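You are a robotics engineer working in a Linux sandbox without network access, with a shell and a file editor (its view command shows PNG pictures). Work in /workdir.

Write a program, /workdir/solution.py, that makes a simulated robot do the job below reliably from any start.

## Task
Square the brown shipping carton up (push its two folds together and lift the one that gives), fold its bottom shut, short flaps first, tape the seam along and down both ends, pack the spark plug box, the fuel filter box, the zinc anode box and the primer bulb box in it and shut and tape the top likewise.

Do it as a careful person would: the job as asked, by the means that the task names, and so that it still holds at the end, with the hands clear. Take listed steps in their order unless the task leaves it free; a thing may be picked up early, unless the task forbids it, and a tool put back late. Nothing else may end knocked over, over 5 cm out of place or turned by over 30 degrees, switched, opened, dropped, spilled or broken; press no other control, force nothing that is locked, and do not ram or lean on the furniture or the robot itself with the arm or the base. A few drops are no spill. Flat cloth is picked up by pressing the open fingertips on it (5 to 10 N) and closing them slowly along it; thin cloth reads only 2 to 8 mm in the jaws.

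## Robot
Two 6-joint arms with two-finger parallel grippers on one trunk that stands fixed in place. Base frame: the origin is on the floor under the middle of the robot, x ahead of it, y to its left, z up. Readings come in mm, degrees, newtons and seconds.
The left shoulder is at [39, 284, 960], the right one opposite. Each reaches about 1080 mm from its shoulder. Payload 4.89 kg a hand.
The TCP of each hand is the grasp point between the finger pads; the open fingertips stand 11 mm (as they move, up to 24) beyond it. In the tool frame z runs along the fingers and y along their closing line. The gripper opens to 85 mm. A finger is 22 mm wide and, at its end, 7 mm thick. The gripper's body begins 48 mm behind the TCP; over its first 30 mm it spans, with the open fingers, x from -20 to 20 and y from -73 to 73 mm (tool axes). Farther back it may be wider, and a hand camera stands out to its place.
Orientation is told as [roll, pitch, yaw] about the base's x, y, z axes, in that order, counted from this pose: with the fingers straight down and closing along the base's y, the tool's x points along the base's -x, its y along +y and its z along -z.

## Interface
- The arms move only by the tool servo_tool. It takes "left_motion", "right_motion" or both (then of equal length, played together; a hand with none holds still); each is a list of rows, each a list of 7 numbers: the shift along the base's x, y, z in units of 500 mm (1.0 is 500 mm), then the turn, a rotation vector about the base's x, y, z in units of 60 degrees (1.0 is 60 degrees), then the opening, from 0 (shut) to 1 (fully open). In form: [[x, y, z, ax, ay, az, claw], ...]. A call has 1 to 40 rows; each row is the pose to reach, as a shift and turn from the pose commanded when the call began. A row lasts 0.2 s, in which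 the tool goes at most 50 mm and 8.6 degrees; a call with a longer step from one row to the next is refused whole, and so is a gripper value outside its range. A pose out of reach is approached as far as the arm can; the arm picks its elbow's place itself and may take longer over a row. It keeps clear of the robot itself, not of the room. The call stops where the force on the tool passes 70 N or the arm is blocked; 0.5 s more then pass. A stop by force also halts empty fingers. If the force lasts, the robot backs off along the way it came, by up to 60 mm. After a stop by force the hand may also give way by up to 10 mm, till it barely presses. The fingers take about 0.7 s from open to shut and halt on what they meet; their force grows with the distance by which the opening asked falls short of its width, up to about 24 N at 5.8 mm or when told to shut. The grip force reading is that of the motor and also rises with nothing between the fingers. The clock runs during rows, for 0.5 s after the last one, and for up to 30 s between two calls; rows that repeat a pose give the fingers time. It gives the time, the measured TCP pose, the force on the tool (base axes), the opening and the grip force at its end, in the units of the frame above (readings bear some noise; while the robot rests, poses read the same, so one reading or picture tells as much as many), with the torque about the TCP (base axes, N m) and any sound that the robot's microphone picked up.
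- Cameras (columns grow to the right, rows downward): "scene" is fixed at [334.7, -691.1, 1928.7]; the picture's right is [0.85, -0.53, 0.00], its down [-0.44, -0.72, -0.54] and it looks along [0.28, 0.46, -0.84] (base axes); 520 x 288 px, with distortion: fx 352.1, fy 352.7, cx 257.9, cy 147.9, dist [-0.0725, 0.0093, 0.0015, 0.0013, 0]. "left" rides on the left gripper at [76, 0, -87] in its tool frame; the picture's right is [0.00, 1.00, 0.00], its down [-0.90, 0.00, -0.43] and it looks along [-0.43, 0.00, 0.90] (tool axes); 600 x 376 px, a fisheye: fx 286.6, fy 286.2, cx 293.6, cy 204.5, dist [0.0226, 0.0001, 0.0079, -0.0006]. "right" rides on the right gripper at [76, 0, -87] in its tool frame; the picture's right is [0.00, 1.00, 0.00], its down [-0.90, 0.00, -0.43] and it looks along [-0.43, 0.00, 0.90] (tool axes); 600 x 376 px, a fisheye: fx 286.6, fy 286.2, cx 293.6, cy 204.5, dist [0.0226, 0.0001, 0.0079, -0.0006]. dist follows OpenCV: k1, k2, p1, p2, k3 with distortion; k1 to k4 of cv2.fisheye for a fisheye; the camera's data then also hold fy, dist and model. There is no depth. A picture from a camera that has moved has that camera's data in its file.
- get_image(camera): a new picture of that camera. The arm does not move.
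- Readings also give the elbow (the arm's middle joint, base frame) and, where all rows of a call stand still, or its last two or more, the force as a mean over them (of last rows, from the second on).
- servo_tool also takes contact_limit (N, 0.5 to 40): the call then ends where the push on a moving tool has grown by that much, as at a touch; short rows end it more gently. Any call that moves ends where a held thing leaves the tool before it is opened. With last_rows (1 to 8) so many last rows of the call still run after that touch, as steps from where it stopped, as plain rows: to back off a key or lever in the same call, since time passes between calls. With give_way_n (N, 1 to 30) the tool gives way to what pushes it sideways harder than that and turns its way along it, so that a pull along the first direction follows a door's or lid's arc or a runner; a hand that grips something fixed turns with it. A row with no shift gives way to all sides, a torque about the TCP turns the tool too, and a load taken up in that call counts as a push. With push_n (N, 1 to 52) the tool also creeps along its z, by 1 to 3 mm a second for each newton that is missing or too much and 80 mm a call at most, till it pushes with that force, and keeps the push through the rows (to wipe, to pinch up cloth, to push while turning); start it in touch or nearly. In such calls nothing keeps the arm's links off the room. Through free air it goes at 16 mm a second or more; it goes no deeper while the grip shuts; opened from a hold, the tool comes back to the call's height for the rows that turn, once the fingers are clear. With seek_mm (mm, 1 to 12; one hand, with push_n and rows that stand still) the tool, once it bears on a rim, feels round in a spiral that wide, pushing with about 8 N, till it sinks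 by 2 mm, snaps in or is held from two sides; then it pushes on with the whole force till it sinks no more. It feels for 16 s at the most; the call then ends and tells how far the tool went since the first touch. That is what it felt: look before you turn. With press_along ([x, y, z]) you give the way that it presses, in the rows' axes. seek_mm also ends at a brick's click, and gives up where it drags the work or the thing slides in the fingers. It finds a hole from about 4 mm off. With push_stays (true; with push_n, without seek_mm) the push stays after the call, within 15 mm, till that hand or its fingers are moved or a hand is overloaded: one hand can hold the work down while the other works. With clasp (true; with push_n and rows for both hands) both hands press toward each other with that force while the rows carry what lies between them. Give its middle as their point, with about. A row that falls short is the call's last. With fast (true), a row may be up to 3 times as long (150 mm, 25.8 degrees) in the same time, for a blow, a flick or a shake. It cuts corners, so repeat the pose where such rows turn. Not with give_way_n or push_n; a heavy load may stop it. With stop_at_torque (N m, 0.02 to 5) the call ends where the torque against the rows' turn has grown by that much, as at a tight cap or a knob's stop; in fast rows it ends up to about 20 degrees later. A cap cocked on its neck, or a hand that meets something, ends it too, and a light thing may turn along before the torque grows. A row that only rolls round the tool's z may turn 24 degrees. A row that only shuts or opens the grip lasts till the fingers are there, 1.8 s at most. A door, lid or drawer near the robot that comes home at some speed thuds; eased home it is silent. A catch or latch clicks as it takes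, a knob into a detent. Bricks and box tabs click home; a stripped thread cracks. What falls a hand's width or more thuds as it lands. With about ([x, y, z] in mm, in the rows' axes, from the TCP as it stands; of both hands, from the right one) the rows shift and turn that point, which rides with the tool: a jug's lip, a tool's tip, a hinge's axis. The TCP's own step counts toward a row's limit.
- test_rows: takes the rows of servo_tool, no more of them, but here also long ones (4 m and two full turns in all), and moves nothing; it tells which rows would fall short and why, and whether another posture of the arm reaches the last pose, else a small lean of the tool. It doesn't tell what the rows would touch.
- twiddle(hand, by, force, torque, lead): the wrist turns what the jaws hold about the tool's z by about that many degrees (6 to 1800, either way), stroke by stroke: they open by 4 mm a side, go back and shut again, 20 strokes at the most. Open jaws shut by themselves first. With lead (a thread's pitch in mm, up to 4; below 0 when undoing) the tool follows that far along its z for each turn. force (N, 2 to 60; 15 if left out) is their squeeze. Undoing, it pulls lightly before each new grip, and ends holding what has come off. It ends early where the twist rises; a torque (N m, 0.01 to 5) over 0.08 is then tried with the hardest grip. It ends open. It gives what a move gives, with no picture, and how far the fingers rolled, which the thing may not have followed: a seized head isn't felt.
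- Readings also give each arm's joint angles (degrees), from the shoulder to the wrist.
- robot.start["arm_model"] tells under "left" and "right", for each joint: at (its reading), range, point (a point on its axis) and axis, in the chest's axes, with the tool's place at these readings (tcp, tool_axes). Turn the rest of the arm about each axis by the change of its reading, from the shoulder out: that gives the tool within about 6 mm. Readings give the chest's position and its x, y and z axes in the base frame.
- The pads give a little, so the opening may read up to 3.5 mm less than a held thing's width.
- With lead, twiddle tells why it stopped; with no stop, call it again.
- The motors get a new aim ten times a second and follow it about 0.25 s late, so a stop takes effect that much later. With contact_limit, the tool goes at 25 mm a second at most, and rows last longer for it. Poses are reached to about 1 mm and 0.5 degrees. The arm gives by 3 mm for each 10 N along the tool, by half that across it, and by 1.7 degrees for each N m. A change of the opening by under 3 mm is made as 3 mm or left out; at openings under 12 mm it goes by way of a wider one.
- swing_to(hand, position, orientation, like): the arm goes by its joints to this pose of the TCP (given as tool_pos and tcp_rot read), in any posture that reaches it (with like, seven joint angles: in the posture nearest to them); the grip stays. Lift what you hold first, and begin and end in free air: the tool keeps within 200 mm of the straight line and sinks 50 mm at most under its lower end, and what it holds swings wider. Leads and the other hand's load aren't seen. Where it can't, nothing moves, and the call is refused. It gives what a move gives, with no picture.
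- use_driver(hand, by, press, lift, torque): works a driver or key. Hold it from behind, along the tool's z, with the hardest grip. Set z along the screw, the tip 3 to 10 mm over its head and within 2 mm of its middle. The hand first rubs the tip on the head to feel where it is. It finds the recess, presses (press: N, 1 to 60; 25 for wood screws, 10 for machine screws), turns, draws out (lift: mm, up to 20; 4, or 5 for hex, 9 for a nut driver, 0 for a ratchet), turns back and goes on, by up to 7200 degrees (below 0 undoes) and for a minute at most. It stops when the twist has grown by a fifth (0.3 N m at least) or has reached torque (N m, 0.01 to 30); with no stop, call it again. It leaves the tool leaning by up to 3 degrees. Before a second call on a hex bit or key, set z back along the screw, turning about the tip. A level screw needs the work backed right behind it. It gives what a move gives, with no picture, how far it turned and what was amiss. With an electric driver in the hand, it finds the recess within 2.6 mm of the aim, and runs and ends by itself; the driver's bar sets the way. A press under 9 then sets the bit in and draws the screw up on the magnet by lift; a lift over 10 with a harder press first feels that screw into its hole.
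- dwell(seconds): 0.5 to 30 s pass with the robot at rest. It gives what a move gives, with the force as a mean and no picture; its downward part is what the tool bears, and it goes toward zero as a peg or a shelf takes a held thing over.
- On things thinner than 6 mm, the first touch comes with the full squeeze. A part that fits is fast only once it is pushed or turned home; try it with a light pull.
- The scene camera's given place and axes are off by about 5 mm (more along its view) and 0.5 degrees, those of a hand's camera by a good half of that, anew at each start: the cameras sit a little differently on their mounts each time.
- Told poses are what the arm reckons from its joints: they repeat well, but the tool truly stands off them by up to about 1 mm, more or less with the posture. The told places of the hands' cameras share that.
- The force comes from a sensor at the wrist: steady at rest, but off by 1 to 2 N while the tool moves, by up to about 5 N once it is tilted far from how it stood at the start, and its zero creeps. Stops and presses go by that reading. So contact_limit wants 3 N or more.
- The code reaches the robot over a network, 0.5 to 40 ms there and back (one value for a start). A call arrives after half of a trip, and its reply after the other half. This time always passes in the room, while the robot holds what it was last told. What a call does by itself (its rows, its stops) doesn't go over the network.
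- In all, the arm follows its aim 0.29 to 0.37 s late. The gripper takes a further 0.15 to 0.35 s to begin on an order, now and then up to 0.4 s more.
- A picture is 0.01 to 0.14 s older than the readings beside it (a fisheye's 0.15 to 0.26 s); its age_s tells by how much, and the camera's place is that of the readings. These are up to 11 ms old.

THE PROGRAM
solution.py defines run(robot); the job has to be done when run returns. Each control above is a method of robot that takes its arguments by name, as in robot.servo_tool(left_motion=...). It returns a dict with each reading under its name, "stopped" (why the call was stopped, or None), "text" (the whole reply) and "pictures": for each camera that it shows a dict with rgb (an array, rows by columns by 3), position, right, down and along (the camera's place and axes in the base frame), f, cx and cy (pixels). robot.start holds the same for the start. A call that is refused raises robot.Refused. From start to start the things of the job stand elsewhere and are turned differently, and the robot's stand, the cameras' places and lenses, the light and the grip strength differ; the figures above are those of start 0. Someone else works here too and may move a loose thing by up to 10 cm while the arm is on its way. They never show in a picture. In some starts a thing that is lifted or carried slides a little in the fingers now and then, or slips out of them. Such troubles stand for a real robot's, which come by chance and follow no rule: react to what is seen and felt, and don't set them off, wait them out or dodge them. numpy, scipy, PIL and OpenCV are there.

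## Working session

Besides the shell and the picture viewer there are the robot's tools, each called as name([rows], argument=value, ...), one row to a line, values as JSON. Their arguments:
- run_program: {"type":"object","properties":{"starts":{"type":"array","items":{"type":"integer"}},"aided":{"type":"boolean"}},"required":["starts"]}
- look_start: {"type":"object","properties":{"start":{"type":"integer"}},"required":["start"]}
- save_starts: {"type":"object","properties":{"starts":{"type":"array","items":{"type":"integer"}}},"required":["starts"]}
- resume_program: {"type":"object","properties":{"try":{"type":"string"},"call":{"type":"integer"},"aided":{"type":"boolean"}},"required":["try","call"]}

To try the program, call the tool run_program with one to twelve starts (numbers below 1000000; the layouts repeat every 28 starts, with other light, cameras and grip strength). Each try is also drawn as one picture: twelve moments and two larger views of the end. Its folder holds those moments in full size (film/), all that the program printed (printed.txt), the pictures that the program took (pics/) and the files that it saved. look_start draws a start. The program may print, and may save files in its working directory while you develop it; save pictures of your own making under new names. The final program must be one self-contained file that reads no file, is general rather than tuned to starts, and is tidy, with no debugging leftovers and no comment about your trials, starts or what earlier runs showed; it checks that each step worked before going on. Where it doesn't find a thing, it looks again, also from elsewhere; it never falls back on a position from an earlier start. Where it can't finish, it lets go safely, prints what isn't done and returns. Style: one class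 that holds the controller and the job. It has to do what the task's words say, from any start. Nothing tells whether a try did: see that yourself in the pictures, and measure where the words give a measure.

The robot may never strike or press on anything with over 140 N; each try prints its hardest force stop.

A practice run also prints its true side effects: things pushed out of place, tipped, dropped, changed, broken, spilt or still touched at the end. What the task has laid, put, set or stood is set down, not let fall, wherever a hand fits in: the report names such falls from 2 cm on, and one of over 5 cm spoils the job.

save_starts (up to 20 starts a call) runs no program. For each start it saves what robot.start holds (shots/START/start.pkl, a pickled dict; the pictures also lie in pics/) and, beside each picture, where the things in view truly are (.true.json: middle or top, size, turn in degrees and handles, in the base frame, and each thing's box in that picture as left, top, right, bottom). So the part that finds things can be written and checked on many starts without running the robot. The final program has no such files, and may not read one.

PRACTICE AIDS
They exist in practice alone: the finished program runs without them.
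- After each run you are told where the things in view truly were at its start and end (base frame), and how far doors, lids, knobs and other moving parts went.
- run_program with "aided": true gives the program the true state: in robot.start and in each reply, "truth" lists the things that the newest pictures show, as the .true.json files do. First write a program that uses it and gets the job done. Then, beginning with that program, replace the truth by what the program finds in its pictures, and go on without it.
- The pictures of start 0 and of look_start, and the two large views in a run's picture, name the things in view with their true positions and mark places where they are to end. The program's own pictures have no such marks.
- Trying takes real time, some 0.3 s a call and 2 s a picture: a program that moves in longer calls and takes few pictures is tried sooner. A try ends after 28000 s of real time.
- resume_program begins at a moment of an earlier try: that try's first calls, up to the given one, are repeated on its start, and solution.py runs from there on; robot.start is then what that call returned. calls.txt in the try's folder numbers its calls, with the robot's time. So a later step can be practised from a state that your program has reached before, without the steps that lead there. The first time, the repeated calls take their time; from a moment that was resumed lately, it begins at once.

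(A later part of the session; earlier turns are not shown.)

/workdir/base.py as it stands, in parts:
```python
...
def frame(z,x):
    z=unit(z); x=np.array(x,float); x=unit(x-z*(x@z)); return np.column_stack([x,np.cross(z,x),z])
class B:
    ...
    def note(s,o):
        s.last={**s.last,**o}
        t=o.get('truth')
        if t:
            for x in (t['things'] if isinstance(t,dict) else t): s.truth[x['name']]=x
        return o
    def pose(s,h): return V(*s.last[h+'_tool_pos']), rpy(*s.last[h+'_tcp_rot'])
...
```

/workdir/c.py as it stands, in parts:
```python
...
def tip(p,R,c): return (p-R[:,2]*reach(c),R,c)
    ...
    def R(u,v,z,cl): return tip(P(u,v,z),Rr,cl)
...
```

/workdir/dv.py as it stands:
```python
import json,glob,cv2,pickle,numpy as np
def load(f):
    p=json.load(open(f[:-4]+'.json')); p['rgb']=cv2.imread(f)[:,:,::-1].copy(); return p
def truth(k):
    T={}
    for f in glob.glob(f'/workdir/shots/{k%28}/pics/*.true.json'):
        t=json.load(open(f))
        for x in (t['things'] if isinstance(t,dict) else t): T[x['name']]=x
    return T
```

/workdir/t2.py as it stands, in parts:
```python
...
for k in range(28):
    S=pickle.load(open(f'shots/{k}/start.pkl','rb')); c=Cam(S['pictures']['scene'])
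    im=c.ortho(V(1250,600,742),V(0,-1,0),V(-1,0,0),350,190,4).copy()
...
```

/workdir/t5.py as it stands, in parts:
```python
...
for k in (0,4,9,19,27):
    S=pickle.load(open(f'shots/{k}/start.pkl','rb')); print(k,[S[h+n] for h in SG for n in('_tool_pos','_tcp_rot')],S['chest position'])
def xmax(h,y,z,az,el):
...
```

```bash
mkdir -p /workdir/src && cd /workdir && cat > src/a_head.py <<'E'
"""Squares up a flat carton, tapes its bottom, packs four boxes and tapes its top.

Millimetres, degrees and newtons, in the base frame. A pose is (point, axes, opening), a
place is (middle, axes). The carton's first axis runs along its seam toward the left hand.
"""
import itertools

import cv2
import numpy as np
from scipy import ndimage
from scipy.spatial.transform import Rotation

HANDS = {"left": 1, "right": -1}
UP = np.array([0.0, 0.0, 1.0])
TABLE = 740.0
CLEAR = 1040.0                      # a hand at this height passes over everything
WRIST, WRIST_ASIDE = 242.0, 133.0   # wrist behind the TCP, and beside the arm's plane
CAMERA = np.array([76.0, 0.0, -87.0])

# Outer sizes of the carton on its way; the hinges of its walls are 220 by 150 apart.
FLAT = (372.0, 251.0, 10.0)
LYING = (227.0, 251.0, 157.0)
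STANDING = (227.0, 157.0, 251.0)
HALF_SHUT = (227.0, 157.0, 180.0)
SHUT = (227.0, 157.0, 109.0)
BOXES = {"spark plug box": ("yellow", (92.0, 50.0, 28.0)),
         "fuel filter box": ("blue", (80.0, 42.0, 40.0)),
         "zinc anode box": ("green", (75.0, 48.0, 30.0)),
         "primer bulb box": ("red", (90.0, 45.0, 42.0))}

# The tape gun lying on its side: x toward the roller, z up, origin in its middle.
GUN_HEIGHT = 29.0
ROLL = np.array([39.0, 10.0, 27.0])
ROLLER = np.array([141.0, -50.0, 0.0])
HANDLE, HANDLE_SIZE = np.array([-83.5, -18.0, 0.0]), (139.0, 22.0, 34.0)
GUN_GRIP = np.array([-55.0, -18.0, 0.0])

# Hue, its tolerance, and the chroma at which a colour begins to count and counts fully.
COLOURS = {"brown": (64, 10, 0.08, 0.32), "orange": (66, 10, 0.55, 0.8),
           "yellow": (83, 7, 0.15, 0.7), "red": (31, 12, 0.2, 0.8),
           "green": (170, 18, 0.08, 0.38), "blue": (240, 15, 0.12, 0.55)}


def vec(*values):
    return np.array(values, float)


def unit(v):
    return v / np.linalg.norm(v, axis=-1, keepdims=True)


def cos(angle):
    return np.cos(np.radians(angle))


def sin(angle):
    return np.sin(np.radians(angle))


def turn(axis, angle):
    return Rotation.from_rotvec(np.multiply.outer(angle, axis), degrees=True).as_matrix()


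def level(azimuth):
    return vec(cos(azimuth), sin(azimuth), 0)


def heading(v):
    return np.degrees(np.arctan2(v[1], v[0]))


def wrap(angle, period=360):
    return (angle + period / 2) % period - period / 2


def at_height(point, z):
    return vec(point[0], point[1], z)


def tool(z, x):
    """Tool axes with the fingers along z and the camera on the side of x."""
    z = unit(z)
    x = unit(x - z * (x @ z))
    return np.column_stack([x, np.cross(z, x), z])


def leaning(toward, angle):
    """Direction of the fingers of a hand that leans that way from upright."""
    return -UP * cos(angle) - toward * sin(angle)


def by_tip(tip, axes, opening):
    """The pose that puts the middle of the fingertips at tip."""
    beyond = 0.86 * np.sqrt(57 ** 2 - (42.5 * opening - 4.5) ** 2) - 25.5
    return tip - axes[:, 2] * beyond, axes, opening


def shifted(pose, by):
    return (pose[0] + by, *pose[1:])


def footprint(place, size, offset=(0, 0)):
    corners = vec((1, 1), (-1, 1), (-1, -1), (1, -1)) * size[:2] / 2 + offset[:2]
    return place[0][:2] + corners @ place[1][:2, :2].T


def project(view, points):
    """Pixels of points in a fisheye picture."""
    local = (points - view["position"]) @ np.array([view["right"], view["down"], view["along"]]).T
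    radius = np.hypot(local[..., 0], local[..., 1]) + 1e-9
    angle = np.arctan2(radius, local[..., 2])
    bent = angle * np.polyval([*view["dist"][::-1], 1], angle ** 2)
    return (local[..., :2] * (bent / radius)[..., None] * (view["f"], view["fy"])
            + (view["cx"], view["cy"]))


def sample(view, image, points):
    """Values of an image at points in the room; nan where they are out of sight."""
    pixels = np.moveaxis(project(view, points)[..., ::-1], -1, 0)
    return ndimage.map_coordinates(image, pixels, order=1, cval=np.nan)


def plan_grid(xs, ys, z):
    return np.stack(np.broadcast_arrays(xs[:, None], ys[None, :], z), -1).astype(float)


def tint(view, colour):
    """How much each pixel is of this colour, from 0 to 1."""
    hue, tolerance, low, high = COLOURS[colour]
    off = np.abs(wrap(view["hue"] - hue))
    return (np.clip((view["chroma"] - low) / (high - low), 0, 1)
            * np.clip(2 - off / tolerance, 0, 1))


def outline(size, eye, middle=(0, 0, 0)):
    """Points and outward normals on the outline of a cuboid seen from eye, in its own axes."""
    half, eye = np.array(size) / 2, eye - middle
    points, normals = [], []
    for k, a, b in itertools.product(range(3), (-1, 1), (-1, 1)):
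        i, j = (k + 1) % 3, (k + 2) % 3
        if (a * eye[i] > half[i]) != (b * eye[j] > half[j]):
            edge = np.zeros((int(np.clip(size[k] / 8, 2, 20)), 3))
            edge[:, k] = np.linspace(-0.85, 0.85, len(edge)) * half[k]
            edge[:, i], edge[:, j] = a * half[i], b * half[j]
            normal = unit(np.cross(np.eye(3)[k], edge - eye))
            points.append(edge + middle)
            normals.append(normal * np.sign(a * normal[0, i] + b * normal[0, j]))
    return np.vstack(points), np.vstack(normals)


def circle(middle, radius):
    normals = np.array([level(a) for a in range(0, 360, 10)])
    return middle + radius * normals, normals


def align(view, model, place, span, finest=0.4, axis=2):
    """Shifts a place across one of its axes and turns it about that axis until the model's
    edges lie on those in the picture. The model gives (mask, points, normals) for an eye.
    Returns the place and the share of the visible edges that were found."""
    middle, axes = place
    across = np.delete(np.eye(3), axis, 0)
    tries = np.array(list(itertools.product((0, -0.5, 0.5, -1, 1), repeat=3)))
    while span > finest:
        edges = model((view["position"] - middle) @ axes)
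        size = np.mean([np.linalg.norm(p @ across.T, axis=1).mean() for _, p, _ in edges])
        middles = middle + tries[:, :2] * span @ across @ axes.T
        turned = axes @ turn(np.eye(3)[axis], np.degrees(tries[:, 2] * span / size))
        width = max(span, np.linalg.norm(view["position"] - middle) / 120)
        depths = vec(-1, -0.5, 0.5, 1)[:, None, None] * width
        steps = []
        for mask, points, normals in edges:
            probes = np.einsum("tij,dpj->tdpi", turned, points + depths * normals)
            seen = sample(view, mask, probes + middles[:, None, None])
            steps.append(seen[:, :2].mean(1) - seen[:, 2:].mean(1))
        steps = np.hstack(steps)
        best = np.nan_to_num(steps).sum(1).argmax()
        middle, axes = middles[best], turned[best]
        span *= 0.6
    visible = np.isfinite(steps[best])
    return (middle, axes), (steps[best] > 0.3).sum() / max(visible.sum(), len(visible) / 2)


def align_any_way(view, model, middle, span, period):
    """As align, for a thing on the table whose turn isn't known."""
    rough = [align(view, model, (middle, turn(UP, a)), span, span / 4)
             for a in range(0, period, 20)]
    return align(view, model, max(rough, key=lambda fit: fit[1])[0], span / 3)


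def cuboid(mask, size):
    return lambda eye: [(mask, *outline(size, eye))]


def gun_model(view, handle=True):
    red, orange = tint(view, "red"), tint(view, "orange")
    hub = [(red, *circle(ROLL, 35.5)), (1 - orange, *circle(ROLL, 36.5))]
    return lambda eye: hub + [(red, *outline(HANDLE_SIZE, eye, HANDLE))] * handle
E
cat > src/c_see.py <<'E'

    # Seeing

    def look(self, hand):
        """A picture with the hue and chroma of its pixels, the table counting as white."""
        view = dict(self.note(self.robot.get_image(camera=hand))["pictures"][hand])
        return self.develop(hand, view)

    def develop(self, hand, view):
        view["position"] = np.array(view["position"], float)
        rgb = cv2.GaussianBlur(view["rgb"].astype(np.float32), (0, 0), 0.6)
        if hand not in self.white:
            spots = plan_grid(np.arange(740, 1000, 8), np.arange(-650, 400, 8), TABLE)
            table = np.stack([sample(view, rgb[..., c], spots).ravel() for c in range(3)], 1)
            table = table[np.isfinite(table[:, 0])]
            bright = table.min(1)
            self.white[hand] = np.median(table[bright >= np.percentile(bright, 55)], 0)
        view["light"] = (rgb / self.white[hand]).min(2)
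        red, green, blue = np.moveaxis(np.log(rgb / self.white[hand] + 0.04), 2, 0)
        warm, yellow = red - green, (red + green) / 2 - blue
        view["hue"] = np.degrees(np.arctan2(yellow, warm))
        view["chroma"] = np.hypot(warm, yellow) * np.clip(rgb.max(2) / 20 - 1, 0, 1)
        return view

    def find_table_edge(self, view):
        xs = np.arange(480.0, 800.0, 2)
        light = sample(view, view["light"], plan_grid(xs, np.arange(-700, 400, 5), TABLE))
        rise = np.nanmean(np.clip(light[6:] - light[:-6], -0.3, 0.3), 1)
        return xs[3 + np.nanargmax(rise)]

    def patches(self, view, mask, z, size, count=1):
        """The spots over the table around which there is most of a mask."""
        spots = plan_grid(np.arange(self.edge - 20, self.edge + 500, 4), np.arange(-880, 540, 4), z)
        cover = np.nan_to_num(sample(view, mask, spots))
        if self.gun is not None:
            local = (spots - self.gun[0]) @ self.gun[1]
            cover[(np.abs(local[..., 0]) < 175) & (np.abs(local[..., 1]) < 80)] = 0
        cover = ndimage.gaussian_filter(cover, size / 12)
        for _ in range(count):
            best = np.unravel_index(cover.argmax(), cover.shape)
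            if cover[best] > 0.08:
                yield spots[best]
            cover[np.linalg.norm(spots - spots[best], axis=2) < 1.5 * size] = 0

    def find_gun(self, view):
        self.gun = None
        red = tint(view, "red")
        ringed = red * ndimage.maximum_filter(tint(view, "orange"), 25)
        for spot in self.patches(view, ringed, TABLE + GUN_HEIGHT + ROLL[2], 60, 2):
            places = [(spot - turn(UP, a) @ ROLL, turn(UP, a)) for a in range(0, 360, 5)]
            along = HANDLE + np.linspace(-60, 60, 12)[:, None] * vec(1, 0, 0)
            place = max(places, key=lambda p: np.nansum(sample(view, red, p[0] + along @ p[1].T)))
            place, found = align(view, gun_model(view), place, 10)
            if found > 0.6:
                self.gun = place
                return place
        return None

    def find_flat_carton(self, view):
        """Its first axis points to the fold that is nearer to the slots in the upper layer."""
        brown = tint(view, "brown")
        for spot in self.patches(view, brown, TABLE + FLAT[2] / 2, 260):
            (middle, axes), found = align_any_way(view, cuboid(brown, FLAT), spot, 40, 180)
            if found > 0.65:
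                depth = []
                for side in (1, -1):
                    strip = plan_grid(side * np.arange(15, 56), np.r_[-115:-65:5, 70:120:5], 5)
                    light = np.nanmedian(sample(view, view["light"], middle + strip @ axes.T), 1)
                    depth.append(1 - light.min() / np.median(light))
                return middle, axes @ turn(UP, 0 if depth[0] > depth[1] else 180)
        return None

    @staticmethod
    def box_mask(view, colour, spot):
        """The colour's mask, with the labels of a box near the spot filled in."""
        mask = tint(view, colour)
        ring = project(view, circle(spot, 68)[0])
        near = cv2.fillPoly(np.zeros(mask.shape, np.uint8), [ring.astype(np.int32)], 1)
        parts, _ = ndimage.label((mask > 0.5) & (near > 0), np.ones((3, 3)))
        areas = np.bincount(parts.ravel(), minlength=2)
        areas[0] = 0
        pixels = np.argwhere(areas[parts] > areas.max() / 12)[:, ::-1].astype(np.int32)
        if len(pixels) < 10:
            return mask
        filled = cv2.fillConvexPoly(np.zeros_like(near), cv2.convexHull(pixels), 1)
        return np.maximum(mask, cv2.erode(filled, np.ones((3, 3), np.uint8)))

    def find_box(self, view, name):
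        """Place and size of a box, whichever face it lies on; its first axis is the longer."""
        colour, (long, wide, high) = BOXES[name]
        fits = []
        for spot in self.patches(view, tint(view, colour), TABLE + 0.8 * high, 70, 3):
            mask = self.box_mask(view, colour, spot)
            for size, odds in (((long, wide, high), 0.08), ((long, high, wide), 0),
                               ((wide, high, long), 0)):
                place, found = align_any_way(view, cuboid(mask, size),
                                             at_height(spot, TABLE + size[2] / 2), 12, 180)
                fits.append((found + odds, place, size))
                if found > 0.9:
                    return place, size
        found, place, size = max(fits, key=lambda fit: fit[0], default=(0, None, None))
        return (place, size) if found > 0.7 else None
E
cat > t7.py <<'E'
import time
from dv import *
exec(open('src/a_head.py').read()+'class P:\n    pass\n'+open('src/c_see.py').read())
np.set_printoptions(precision=1,suppress=True)
def err(pl,t,per=180): return '%5.1f,%5.1f,%5.1f'%(*(pl[0][:2]-t['centre'][:2]),wrap(heading(pl[1][:,0])-t['yaw'],per))
for k in (1,4,5,9,10,13,23,24):
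  T=truth(k); s=P(); s.white={}; s.gun=None
  for n,h in (('003_right','right'),('002_left','left')):
    t0=time.time(); v=s.develop(h,load(f'runs/028_start{k}/pics/{n}.png')); s.edge=s.find_table_edge(v); o=['%2d'%k,h[0],s.edge]
    if h=='right':
        g=s.find_gun(v); o.append('gun '+(err(g,T['red tape gun'],360) if 'red tape gun' in T else str(g[0][:2])+'%.0f'%heading(g[1][:,0])))
    f=s.find_flat_carton(v); y=T['brown shipping carton inside top']['yaw']+180
    o.append('flat '+(err(f,dict(centre=vec(*T['brown shipping carton back wall']['centre'])+75*level(y),yaw=y),360) if f else 'none'))
    if h=='left':
      for b in BOXES:
        r=s.find_box(v,b); o.append(b[:4]+' '+(err(r[0],T[b])+('' if r[1]==BOXES[b][1] else '!') if r else 'none'))
    print(*o,'%.1fs'%(time.time()-t0))
  for n in ('006_left','009_left','010_right'):
    f=f'runs/028_start{k}/pics/{n}.png'
    if not glob.glob(f): continue
    v=s.develop(n[4:],load(f))
    if 'left' in n:
        b=min(BOXES,key=lambda b:np.linalg.norm(vec(*T[b]['centre'])[:2]-(v['position']+200*vec(*v['along']))[:2]))
        r=s.find_box(v,b); e=r[0][0]-T[b]['centre']; print('      hover',b[:4],err(r[0],T[b]),'cam right %.1f'%(e@v['right']),r[1])
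    else:
        g,q=align(v,gun_model(v),s.gun,10); print('      hover gun',err(g,T['red tape gun'],360),q)
E
python3 t7.py 2>&1 | grep -v Warn
```

```text
Traceback (most recent call last):
  File "/workdir/t7.py", line 12, in <module>
    f=s.find_flat_carton(v); y=T['brown shipping carton inside top']['yaw']+180
                               ~^^^^^^^^^^^^^^^^^^^^^^^^^^^^^^^^^^^^
KeyError: 'brown shipping carton inside top'
```

```bash
cd /workdir && python3 -c "
from dv import *
T=truth(4)
for n,t in T.items(): print(n,{k:v for k,v in t.items() if k not in('name','box')})" | cut -c1-260 | tail -5; sed -i "s/y=T\['brown shipping carton inside top'\]\['yaw'\]+180/y={1:-67,4:-129,5:-84,9:-79,10:-120,13:-65,23:-9,24:-134}[k]+180/" t7.py; python3 t7.py 2>&1 | grep -v Warn
```

```text
zinc anode box {'centre': [753.0, -25.0, 755.0], 'size': [75.0, 48.0, 30.0], 'yaw': 159.0, 'tilt': 0, 'foot_top_z': [740.0, 770.0]}
primer bulb box {'centre': [925.0, -24.0, 761.0], 'size': [90.0, 45.0, 42.0], 'yaw': 5.0, 'tilt': 0, 'foot_top_z': [740.0, 782.0]}
brown shipping carton right bottom flap {'centre': [708.0, -387.0, 744.0], 'handles': [[700.0, -350.0, 744.0]], 'moves': 'turns', 'axis': [0.63, 0.78, -0.03], 'pivot': [738.0, -411.0, 744.0], 'now': -0.0, 'shut_open': [90.0, 0.0]}
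brown shipping carton back bottom flap {'centre': [727.0, -358.0, 751.0], 'handles': [[682.0, -367.0, 751.0]], 'moves': 'turns', 'axis': [-0.63, -0.78, 0.0], 'pivot': [757.0, -382.0, 751.0], 'now': 0.0, 'shut_open': [90.0, 0.0]}
brown shipping carton back wall {'centre': [796.0, -413.0, 751.0], 'moves': 'turns', 'axis': [-0.78, 0.63, 0.0], 'pivot': [727.0, -499.0, 749.0], 'now': 178.0, 'shut_open': [90.0, 0.0]}
 1 r 576.0 gun  -5.3, -1.5, -1.1 flat   0.9,  1.7,  0.2 0.4s
 1 l 574.0 flat  -2.9, -3.5,  0.1 spar  -4.2,  0.2,  0.1 fuel  -3.1,  1.4,  0.1 zinc  -2.2,  0.1, -0.3 prim -34.8, -2.3, -0.2! 1.1s
      hover spar  -3.1,  1.1, -0.4 cam right 1.7 (92.0, 50.0, 28.0)
      hover prim  -2.9,  0.8, -0.3 cam right 1.4 (90.0, 45.0, 42.0)
      hover gun  -4.0,  4.2, -0.5 0.71
 4 r 628.0 gun [ 836.6 -644.8]9 flat   2.2,  3.8,  0.9 0.4s
 4 l 626.0 flat  -0.1, -1.2,  1.3 spar  -1.0,  0.8, -0.6 fuel  -0.4,  0.9,  0.7 zinc  -0.3, -0.0, -0.1 prim  -0.6, -0.4, -1.3 0.9s
 5 r 578.0 gun [ 821.7 -665.1]19 flat  -1.6, -7.4,  1.0 0.4s
 5 l 582.0 flat   2.2,  2.7,  0.3 spar   4.3,  3.2, -0.3 fuel   3.5,  1.0,  1.0 zinc   3.5,  2.2,  0.7 prim   2.5,  1.3,  0.7 0.9s
 9 r 726.0 gun  -0.4, -5.2, -0.1 flat   4.2, -5.2,  1.0 0.4s
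 9 l 722.0 flat  -1.4, -3.6,  0.6 spar  -2.3, -2.1, -0.3 fuel  -2.9, -2.8,  0.6 zinc  -2.7, -2.1,  1.1 prim  -5.5, -2.4, -0.7 0.9s
      hover spar  -0.8,  1.6, -0.3 cam right -1.1 (92.0, 50.0, 28.0)
      hover fuel  -0.1, -1.6,  0.5 cam right -1.6 (80.0, 42.0, 40.0)
      hover gun  -5.1,  0.2, -0.1 0.98
10 r 580.0 gun [ 881.4 -474. ]12 flat   4.7,  2.2, -0.4 0.4s
10 l 580.0 flat   1.1, -2.0,  0.7 spar -10.9,-19.5,  0.2 fuel   0.5, -2.1, -0.2 zinc   0.3, -2.3,  0.2 prim  -0.4, -1.6,  0.2 1.1s
13 r 580.0 gun  -3.1,  6.2, -0.7 flat   4.2, -1.0,  0.5 0.4s
13 l 574.0 flat  -5.3,  0.2, -0.5 spar  -4.4,  1.5, -0.7 fuel  -3.9,  1.5,  1.7 zinc -12.7,  2.4, -1.4! prim  -4.6,  2.0, -0.6 1.0s
      hover spar   1.0,  2.8, -0.6 cam right 2.3 (92.0, 50.0, 28.0)
      hover prim  -3.7, -1.2, -1.1 cam right 2.5 (90.0, 45.0, 42.0)
      hover gun  -2.9, -2.7, -0.7 0.98
23 r 582.0 gun  -2.5, -3.5, -1.0 flat   3.0, -1.7,  0.1 0.4s
23 l 580.0 flat   2.7, -2.2, -1.1 spar   1.3, -1.0, -0.7 fuel   1.7,  0.2,  0.7 zinc   1.9, -1.5, -0.1 prim   0.8, -1.1, -0.3! 1.0s
      hover spar  -1.2,  0.5, -0.6 cam right -1.3 (92.0, 50.0, 28.0)
      hover zinc  -2.3, -0.2, -0.2 cam right -2.2 (75.0, 48.0, 30.0)
      hover gun  -1.3, -0.1, -0.8 0.98
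24 r 632.0 gun [ 840.1 -605. ]9 flat   6.4,  2.3, -0.4 0.4s
24 l 630.0 flat   6.9,-10.7,  0.8 spar   3.4, -5.2,  1.0 fuel   2.4, -3.3,  0.9 zinc   5.3, -5.5, -0.3 prim   3.0, -4.4,  0.2 0.8s
```

```bash
cd /workdir && cat > t8.py <<'E'
from dv import *
exec(open('src/a_head.py').read()+'class P:\n    pass\n'+open('src/c_see.py').read())
np.set_printoptions(precision=2,suppress=True)
ims=[]
for k,b in ((1,'primer bulb box'),(10,'spark plug box'),(13,'zinc anode box'),(23,'primer bulb box')):
    T=truth(k); s=P(); s.white={}; s.gun=None
    v=s.develop('left',load(f'runs/028_start{k}/pics/002_left.png')); s.edge=s.find_table_edge(v)
    col,(l,w,h)=BOXES[b]; spot=next(s.patches(v,tint(v,col),TABLE+.8*h,70,3)); m=s.box_mask(v,col,spot)
    print(k,spot-T[b]['centre'],[align_any_way(v,cuboid(m,z),at_height(spot,TABLE+z[2]/2),12,180)[1] for z in((l,w,h),(l,h,w),(w,h,l))],align(v,cuboid(m,(l,w,h)),(vec(*T[b]['centre']),turn(UP,T[b]['yaw'])),6)[1])
    u,vv=project(v,spot).astype(int); sl=np.s_[vv-35:vv+35,u-45:u+45]
    ims.append(np.vstack([v['rgb'][sl],np.dstack([tint(v,col)[sl]*255]*3),np.dstack([m[sl]*255]*3)]).astype(np.uint8))
cv2.imwrite('v/t.png',cv2.resize(np.hstack(ims)[:,:,::-1],None,fx=3,fy=3,interpolation=0))
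CAMR=np.array([[0,1,0],[-.9026,0,-.4304],[-.4304,0,.9026]]).T
for k in (1,4,5,9,10,13,23,24):
  o=[]
  for n in ('002_left','003_right','000_left','000_right'):
    if n[2]!='0' and 'left' in n: s=P(); s.white={}
    v=s.develop(n[4:],load(f'runs/028_start{k}/pics/{n}.png')); R=np.array([v['right'],v['down'],v['along']]).T@CAMR.T; p=v['position']-R@CAMERA
    dark=np.clip((.65-v['light'])/.3,0,1)
    (q,Q),f=align(v,lambda eye:[(dark,*outline((22,7,30),eye,(0,y,-4))) for y in(-46,46)],(p,R),4,.15)
    o.append('%s %.2f |'%((q-p)@R,f))
  print(k,*o)
E
python3 t8.py 2>&1 | grep -v Warn
```

```text
1 [-139.  -614.    12.6] [np.float64(0.42857142857142855), np.float64(0.42857142857142855), np.float64(0.15)] 1.0
10 [-17.  -32.    8.4] [np.float64(0.625), np.float64(0.5), np.float64(0.7)] 1.0
13 [-24.  12.   9.] [np.float64(0.6944444444444444), np.float64(0.9166666666666666), np.float64(0.3888888888888889)] 0.6944444444444444
23 [ -55.  -484.    12.6] [np.float64(0.4523809523809524), np.float64(0.4523809523809524), np.float64(0.2857142857142857)] 0.9761904761904762
1 [ 2.95 -0.2  -0.  ] 0.36 | [ 0.84 -0.62 -0.  ] 0.29 | [ 3.02 -0.73 -0.  ] 0.43 | [1.65 0.4  0.  ] 0.50 |
4 [-1.65 -0.55 -0.  ] 0.43 | [-5.29  2.   -0.  ] 0.50 | [ 2.76  2.34 -0.  ] 0.39 | [-5.04  2.   -0.  ] 0.64 |
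5 [-5.05  1.63  0.  ] 0.50 | [-2.54  1.65 -0.  ] 0.43 | [-4.81  1.52 -0.  ] 0.57 | [ 0.89 -1.2   0.  ] 0.36 |
9 [-1.55 -1.05 -0.  ] 0.43 | [-1.88 -2.96  0.  ] 0.43 | [ 4.47 -0.5   0.  ] 0.43 | [-2.11 -2.56 -0.  ] 0.43 |
10 [-2.32 -0.84  0.  ] 0.36 | [-1.76 -0.86 -0.  ] 0.43 | [ 2.42 -1.34  0.  ] 0.39 | [-2.01 -1.2   0.  ] 0.61 |
13 [-2.38  3.93  0.  ] 0.32 | [-1.19  2.77 -0.  ] 0.50 | [1.7  0.92 0.  ] 0.43 | [-1.05  2.8  -0.  ] 0.50 |
23 [-6.49  0.4   0.  ] 0.32 | [-0.39 -0.24  0.  ] 0.50 | [0.02 0.84 0.  ] 0.32 | [-0.48 -0.2   0.  ] 0.46 |
24 [1.05 3.24 0.  ] 0.29 | [-2.1   1.19  0.  ] 0.43 | [ 1.   -3.97 -0.  ] 0.36 | [-2.    1.37 -0.  ] 0.57 |
```

View /workdir/v/t.png

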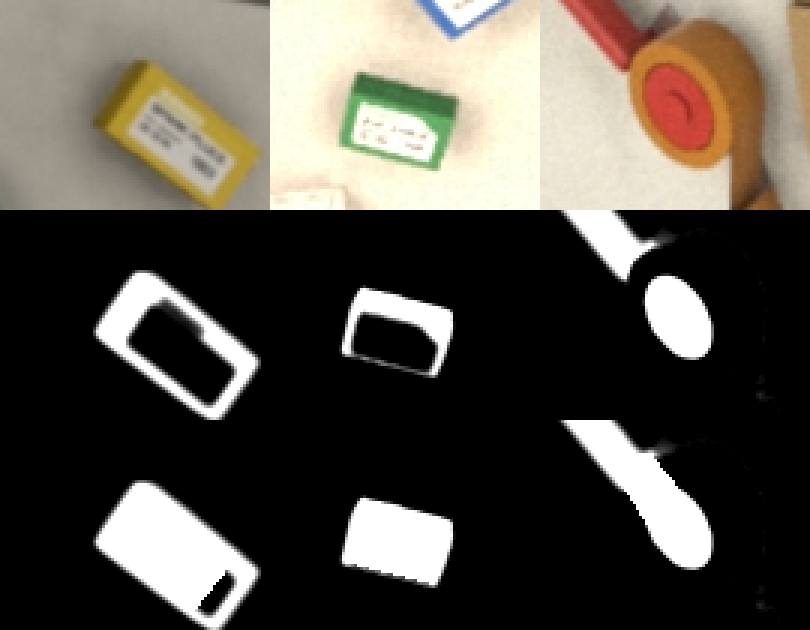

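```bash
cd /workdir && python3 - <<'E'
s=open('src/c_see.py').read()
i=s.index("    def develop("); j=s.index("    def find_table_edge")
s=s[:i]+'''    def develop(self, hand, view):
        rgb = cv2.GaussianBlur(view["rgb"].astype(np.float32), (0, 0), 0.6)
        spots = plan_grid(np.arange(500, 1000, 8), np.arange(-650, 400, 8), TABLE)
        ground = np.stack([sample(view, rgb[..., c], spots).ravel() for c in range(3)], 1)
        ground = ground[np.isfinite(ground[:, 0])]
        if hand not in self.white:
            grey = ground[(ground.max(1) < 250) & (ground.min(1) > 0.7 * ground.max(1))]
            self.white[hand] = np.median(grey / grey.mean(1, keepdims=True), 0)
        rgb /= self.white[hand]
        rgb /= np.percentile(rgb.mean(2), 85)
        red, green, blue = np.moveaxis(np.log(rgb + 0.04), 2, 0)
        warm, yellow = red - green, (red + green) / 2 - blue
        view["light"] = rgb.max(2)
        view["hue"] = np.degrees(np.arctan2(yellow, warm))
        view["chroma"] = np.hypot(warm, yellow) * np.clip(view["light"] / 0.09 - 1, 0, 1)
        if hand not in self.aside:
            self.aside[hand] = self.camera_error(hand, view)
        view["position"] = view["position"] - self.aside[hand] * vec(*view["right"])
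        return view

    def camera_error(self, hand, view):
        """How far sideways of their true place the two open fingers appear."""
        point, axes = self.pose(hand)
        dark = np.clip((0.6 - view["light"]) / 0.2, 0, 1)
        half = plan_grid(np.arange(-12, 20), np.arange(25, 70, 0.5), 0)[..., ::-1]
        shifts = np.arange(-7, 7, 0.2)
        misfit = []
        for shift in shifts:
            one, other = (sample(view, dark, point + (half * (1, side, 1) + (0, shift, 0)) @ axes.T)
                          for side in (1, -1))
            misfit.append(np.abs(one - other).mean())
        return shifts[np.argmin(misfit)]

'''+s[j:]
i=s.index("    @staticmethod\n    def box_mask"); 
s=s[:i]+'''    @staticmethod
    def whole_box(view, colour, spot):
        """The colour's mask with the labels of the box at that spot filled in, and its middle."""
        mask = tint(view, colour)
        ring = project(view, circle(spot, 100)[0]).astype(np.int32)
        near = cv2.fillPoly(np.zeros(mask.shape, np.uint8), [ring], 1)
        parts, _ = ndimage.label((mask > 0.4) & (near > 0), np.ones((3, 3)))
        areas = np.bincount(parts.ravel(), minlength=2)
        areas[0] = 0
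        pixels = np.argwhere(areas[parts] > areas.max() / 12)[:, ::-1].astype(np.int32)
        if len(pixels) < 10:
            return mask, spot
        filled = cv2.fillConvexPoly(np.zeros_like(near), cv2.convexHull(pixels), 1)
        mask = np.maximum(mask, cv2.erode(filled, np.ones((3, 3), np.uint8)))
        spots = spot + plan_grid(np.arange(-100, 100, 3), np.arange(-100, 100, 3), 0)
        inside = sample(view, filled.astype(float), spots) > 0.5
        return mask, spots[inside].mean(0) if inside.any() else spot

    def find_box(self, view, name):
        """Place and size of a box, whichever face it lies on; its first axis is the longer."""
        colour, (long, wide, high) = BOXES[name]
        fits = []
        for spot in self.patches(view, tint(view, colour), TABLE + high / 2, 70, 3):
            mask, spot = self.whole_box(view, colour, spot)
            for size, odds in (((long, wide, high), 0.15), ((long, high, wide), 0),
                               ((wide, high, long), 0)):
                place, found = align_any_way(view, cuboid(mask, size),
                                             at_height(spot, TABLE + size[2] / 2), 8, 180)
                fits.append((found + odds, place, size))
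                if found + odds > 1:
                    return place, size
        found, place, size = max(fits, key=lambda fit: fit[0], default=(0, None, None))
        return (place, size) if found > 0.75 else None
'''
s=s.replace('''        view = dict(self.note(self.robot.get_image(camera=hand))["pictures"][hand])
''','''        view = dict(self.note(self.robot.get_image(camera=hand))["pictures"][hand])
        view["position"] = vec(*view["position"])
''')
open('src/c_see.py','w').write(s)
s=open('t7.py').read()
s=s.replace("s.gun=None","s.gun=None; s.aside={}").replace("o=['%2d'%k,h[0],s.edge]","o=['%2d'%k,h[0],s.edge,'%.1f'%s.aside[h]]")
s=s.replace("'class P:\\n    pass\\n'","'class P:\\n    def pose(s,h): return POSE\\n'")
s=s.replace("def err(","""CAMR=np.array([[0,1,0],[-.9026,0,-.4304],[-.4304,0,.9026]]).T
_l=load
def load(f):
    global POSE
    v=_l(f); v['position']=vec(*v['position']); R=np.array([v['right'],v['down'],v['along']]).T@CAMR.T; POSE=(v['position']-R@CAMERA,R); return v
def err(""").replace("err(g,T['red tape gun'],360),q)","err(g,T['red tape gun'],360),q,(g[0]+g[1]@GUN_GRIP-T['red tape gun']['centre']-turn(UP,T['red tape gun']['yaw'])@GUN_GRIP)@g[1])")
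open('t7.py','w').write(s)
E
python3 t7.py 2>&1 | grep -v Warn
```

```text
 1 r 576.0 -3.2 gun  -5.4,  1.5, -1.1 flat   0.9,  4.9,  0.2 0.4s
 1 l 574.0 2.8 flat  -2.9, -6.1,  0.1 spar  -4.1, -2.5,  0.1 fuel  -3.0, -1.5,  0.3 zinc  -2.3, -2.8, -0.1 prim  -2.3, -3.4, -0.8 0.9s
      hover spar  -2.5, -1.7, -0.3 cam right -1.2 (92.0, 50.0, 28.0)
      hover prim  -2.4, -1.9, -0.1 cam right -1.4 (90.0, 45.0, 42.0)
      hover gun  -3.1,  1.0, -0.5 0.7 [-2.9  2.2  0. ]
 4 r 634.0 2.0 gun [ 836.5 -646.7]9 flat   3.2,  3.3,  0.8 0.4s
 4 l 628.0 1.0 flat  -0.1, -1.8,  1.6 spar  -1.1,  0.1, -0.8 fuel  -0.5,  0.1,  1.2 zinc  -0.3, -0.8, -0.2 prim  -0.8, -0.9, -1.3 0.9s
 5 r 578.0 0.6 gun [ 821.9 -665.6]19 flat  -3.1,  2.8,  1.0 0.4s
 5 l 582.0 1.0 flat   2.2,  1.7,  0.3 spar   4.4,  2.2, -0.3 fuel   3.3,  0.1,  1.1 zinc   3.5,  1.1,  0.8 prim   1.7, -0.0,  1.0 0.8s
 9 r 726.0 -0.8 gun  -0.6, -4.4, -0.5 flat   4.0, -4.2,  1.2 0.5s
 9 l 722.0 -1.4 flat  -1.5, -2.1,  0.6 spar  -2.2, -0.7, -0.3 fuel  -3.1, -1.4,  0.5 zinc  -2.7, -0.6,  1.1 prim  -5.6, -0.6, -0.5 0.9s
      hover spar   0.7,  1.2, -0.2 cam right 0.5 (92.0, 50.0, 28.0)
      hover fuel  -0.6, -0.1,  0.8 cam right -0.1 (80.0, 42.0, 40.0)
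      hover gun  -5.1, -0.6, -0.1 0.98 [-5.1  0.6  0. ]
10 r 582.0 -1.0 gun [ 881.6 -473. ]13 flat   5.0,  3.3, -0.5 0.5s
10 l 582.0 -2.6 flat   0.9,  0.5,  0.7 spar  -1.1,  0.6,  0.6 fuel   0.5,  0.5, -0.2 zinc   0.3,  0.4,  0.2 prim  -0.4,  1.1,  0.4 0.9s
13 r 582.0 3.0 gun  -3.2,  3.5, -1.1 flat   2.4, -1.4,  0.8 0.4s
13 l 574.0 3.2 flat  -5.6, -3.9, -0.4 spar  -4.4, -1.5, -0.4 fuel  -4.8, -1.4,  0.3 zinc  -5.5, -2.2, -1.6 prim  -4.8, -1.1, -0.4 0.8s
      hover spar  -1.8,  1.7, -0.8 cam right -0.7 (92.0, 50.0, 28.0)
      hover prim  -0.6, -2.4, -0.8 cam right -0.8 (90.0, 45.0, 42.0)
      hover gun  -2.2,  0.3, -0.8 0.98 [-2.5  0.5  0. ]
23 r 582.0 -0.4 gun  -2.7, -3.1, -1.0 flat   3.1, -1.2,  0.1 0.4s
23 l 580.0 -1.8 flat   2.7, -0.2, -1.2 spar   1.4,  1.1, -0.4 fuel   1.8,  2.2,  1.0 zinc   1.8,  0.6, -0.4 prim   2.6,  0.8, -1.3 0.8s
      hover spar   0.6,  0.1, -0.4 cam right 0.6 (92.0, 50.0, 28.0)
      hover zinc  -0.3, -0.1,  0.1 cam right -0.3 (75.0, 48.0, 30.0)
      hover gun  -0.8, -0.4, -0.9 0.98 [-1.2  1.   0. ]
24 r 632.0 0.2 gun [ 840.  -605.2]9 flat   6.5,  2.2, -0.5 0.4s
24 l 630.0 -0.8 flat   6.9, -9.8,  0.8 spar   3.5, -4.4,  1.1 fuel   2.4, -2.4,  1.0 zinc   5.1, -4.8,  0.0 prim   2.9, -3.4,  0.3 0.8s
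```

```bash
cd /workdir && grep -h -B1 -A1 "SHORT\|STOPPED" runs/*/printed.txt | grep -i "SHORT\|STOPPED\|NOTE" | cut -c1-250 | sort | uniq | head -20; sed -n 1,12p runs/021_start20/printed.txt | cut -c1-170; cat runs/022_start20/printed.txt | cut -c1-170; sed -i 's/ROLL = np.array(\[39.0, 10.0, 27.0\])/ROLL = np.array([36.0, 9.0, 27.0])/' src/a_head.py
```

```text
   NOTE ["stopped in row 10 (right hand): the force on the tool changed by as much as was asked; the commanded pose now lies on the row's line, as far along as the tool got"]
   NOTE ["stopped in row 5 (right hand): the force on the tool changed by as much as was asked; the commanded pose now lies on the row's line, as far along as the tool got"]
   NOTE ["stopped in row 7 (left hand): the force on the tool changed by as much as was asked; the commanded pose now lies on the row's line, as far along as the tool got"]
   NOTE ['stops so far: 1, the hardest at 70 N']
SHORT left [ 645.4  -53.3 1002. ] [671.6 -79.2 871.6]
SHORT left [ 665.4 -164.4 1046.6] [ 652.5 -150.8 1049.4]
SHORT left [ 783.3 -296.1  890.7] [ 767.2 -257.9  891. ]
SHORT left [775.   55.9 762.2] [777.3  71.6 766. ]
SHORT right [ 775.  -295.9  768.2] [ 775.7 -311.3  770.4]
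SHORT right [ 778.9 -322.3  966.6] [ 719.9 -420.3  998.2]
SHORT right [ 828.  -241.5  970.1] [ 719.3 -420.2  998.7]
SHORT right [ 828.  -241.5  995.1] [ 719.1 -420.   998.9]
SHORT right [ 886.7 -294.6 1002. ] [ 859.2 -270.9  874.8]
STOPPED stopped in row 1 (left hand): the held thing left the tool; the commanded pose is now the measured one
STOPPED stopped in row 10 (right hand): the force on the tool changed by as much as was asked; the commanded pose now lies on the row's line, as far along as the tool got
STOPPED stopped in row 2 (right hand): the force on the tool passed its limit at 70 N (the readings are from after the stop); the commanded pose is now the me
STOPPED stopped in row 5 (right hand): the force on the tool changed by as much as was asked; the commanded pose now lies on the row's line, as far along as the tool got
STOPPED stopped in row 7 (left hand): the force on the tool changed by as much as was asked; the commanded pose now lies on the row's line, as far along as the tool got
STOPPED stopped in row 9 (right hand): the held thing left the tool; the commanded pose is now the measured one
[ 760.  -170.5  917. ] 135.40634623330902
shorts L 685,-97,973 F -2.5,4.2,-0.2 R 791,-202,964 F 4.4,-3.0,0.9 | 704,-224,867 -45.0 90 W 89 B(l,r,f,b) 33,32,0,0 T 0,0,-,1
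shorts L 697,-109,962 F -1.6,3.5,1.3 R 780,-190,951 F 1.3,-1.3,4.8 | 704,-224,866 -44.0 90 W 89 B(l,r,f,b) 54,55,0,0 T 0,0,-,1
shorts L 704,-116,942 F -0.4,2.8,3.8 R 776,-185,933 F 0.2,0.0,4.7 | 704,-224,866 -44.0 90 W 89 B(l,r,f,b) 86,80,0,0 T 0,0,1,1
slid L 704,-116,942 F 0.1,2.1,3.4 R 760,-170,932 F 1.7,-0.9,2.5 | 704,-224,866 -44.0 90 W 89 B(l,r,f,b) 87,84,0,0 T 0,0,1,1
both L 704,-116,939 F 1.7,0.9,-0.7 R 760,-170,923 F 0.0,-0.1,5.4 | 704,-224,866 -44.0 90 W 89 B(l,r,f,b) 92,92,0,0 T 0,0,1,1
one hand L 767,-37,1047 F 1.7,0.5,-0.8 R 760,-170,922 F -0.2,-0.7,4.4 | 704,-224,866 -44.0 90 W 89 B(l,r,f,b) 93,93,0,0 T 0,0,1,1
long1 L 743,-61,994 F 4.0,4.5,0.9 R 760,-171,922 F -1.7,-2.1,4.7 | 702,-232,866 -41.0 90 W 87 B(l,r,f,b) 93,93,0,10 T 0,0,1,0
long1 L 730,-75,984 F 4.2,5.2,3.3 R 760,-171,922 F -1.4,-1.9,5.2 | 700,-248,866 -36.0 90 W 87 B(l,r,f,b) 93,93,0,12 T 0,0,4,-2
right off L 729,-76,982 F 2.0,1.3,2.4 R 704,-255,1050 F -0.3,0.1,-0.5 | 702,-260,866 -33.0 90 W 88 B(l,r,f,b) 54,57,0,2 T 0,0,2,-2
   NOTE ['stops so far: 1, the hardest at 70 N']
STOPPED stopped in row 2 (right hand): the force on the tool passed its limit at 70 N (the readings are from after the stop); the commanded pose is now the me
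pinched L 750,-53,975 F 1.2,0.2,-0.3 R 760,-170,922 F 0.5,-0.2,4.4 | 704,-224,866 -44.0 90 W 89 B(l,r,f,b) 93,93,0,-0 T 0,0,1,1
3.5
pf20 L 736,-66,972 F 3.0,2.2,4.0 R 760,-170,922 F -1.7,0.0,5.0 | 704,-224,866 -44.0 90 W 89 B(l,r,f,b) 93,93,0,19 T 0,0,1,1
pf45 L 721,-82,958 F 2.9,3.2,4.2 R 760,-170,922 F -1.0,0.7,4.6 | 705,-224,866 -44.0 90 W 89 B(l,r,f,b) 93,93,0,44 T 0,0,1,1
right up L 721,-82,958 F 2.4,2.5,4.1 R 757,-174,1000 F -0.7,0.5,0.0 | 704,-224,866 -44.0 90 W 89 B(l,r,f,b) 86,87,0,44 T 0,0,1,1
pf60 L 714,-89,947 F 2.1,3.5,1.6 R 757,-174,1000 F -0.5,0.4,-0.4 | 704,-225,866 -44.0 90 W 89 B(l,r,f,b) 87,88,0,59 T 0,0,1,0
on flap L 714,-89,946 F 2.2,2.9,1.0 R 807,-152,953 F 0.0,0.1,3.0 | 704,-224,866 -44.0 90 W 89 B(l,r,f,b) 87,88,0,60 T 0,0,1,0
released L 648,-81,971 F 2.1,2.6,-2.0 R 807,-151,955 F 1.3,0.5,5.1 | 704,-225,866 -44.0 90 W 89 B(l,r,f,b) 87,88,0,57 T 0,0,2,-0
r85 L 649,-82,971 F 2.2,2.6,-1.9 R 802,-157,936 F 0.4,-0.6,6.4 | 704,-225,866 -44.0 90 W 89 B(l,r,f,b) 89,89,0,82 T 0,0,2,-0
held1 L 649,-82,971 F 1.8,2.6,-1.9 R 802,-157,929 F -0.8,-0.7,11.5 | 704,-224,866 -44.0 90 W 89 B(l,r,f,b) 90,90,0,90 T 0,0,1,1
top 3.2000000000000455
SHORT left [ 665.4 -164.4 1046.6] [ 652.5 -150.8 1049.4]
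l30 L 687,-142,986 F -4.4,-4.1,2.6 R 802,-156,929 F 3.5,4.0,10.3 | 707,-220,866 -45.0 90 W 90 B(l,r,f,b) 90,90,17,90 T 0,0,-0,3
l85 L 708,-122,952 F 1.3,0.6,5.9 R 801,-157,929 F -0.1,0.2,11.1 | 706,-221,866 -46.0 90 W 90 B(l,r,f,b) 90,90,77,90 T 0,0,0,2
held2 L 708,-122,942 F 0.6,0.8,6.8 R 802,-157,930 F -0.8,-0.5,3.7 | 706,-221,866 -46.0 90 W 90 B(l,r,f,b) 90,90,89,90 T 0,0,1,1
alone L 708,-122,942 F 0.3,2.4,7.8 R 800,-157,1051 F -0.3,0.3,-0.3 | 706,-221,866 -46.0 90 W 90 B(l,r,f,b) 90,90,89,90 T 0,0,1,1
 t 140.2 stop None
    l [707.6, -121.9, 942.4] [0.0, -35.3, -44.6] F [0.3, 2.4, 7.8] M [-0.1, 0.16, -0.16] g 49.7 1.2 q [28, 40, 0, 80, 155, 80, -13]
    r [800.4, -157.2, 1051.0] [0.0, -0.5, 45.5] F [-0.3, 0.3, -0.3] M [-0.04, -0.06, 0.0] g 85.0 0.0 q [9, 41, 0, 46, 88, 89, -35]
(array([ 761., -167.,  917.]), np.float64(134.59365376669098))
```

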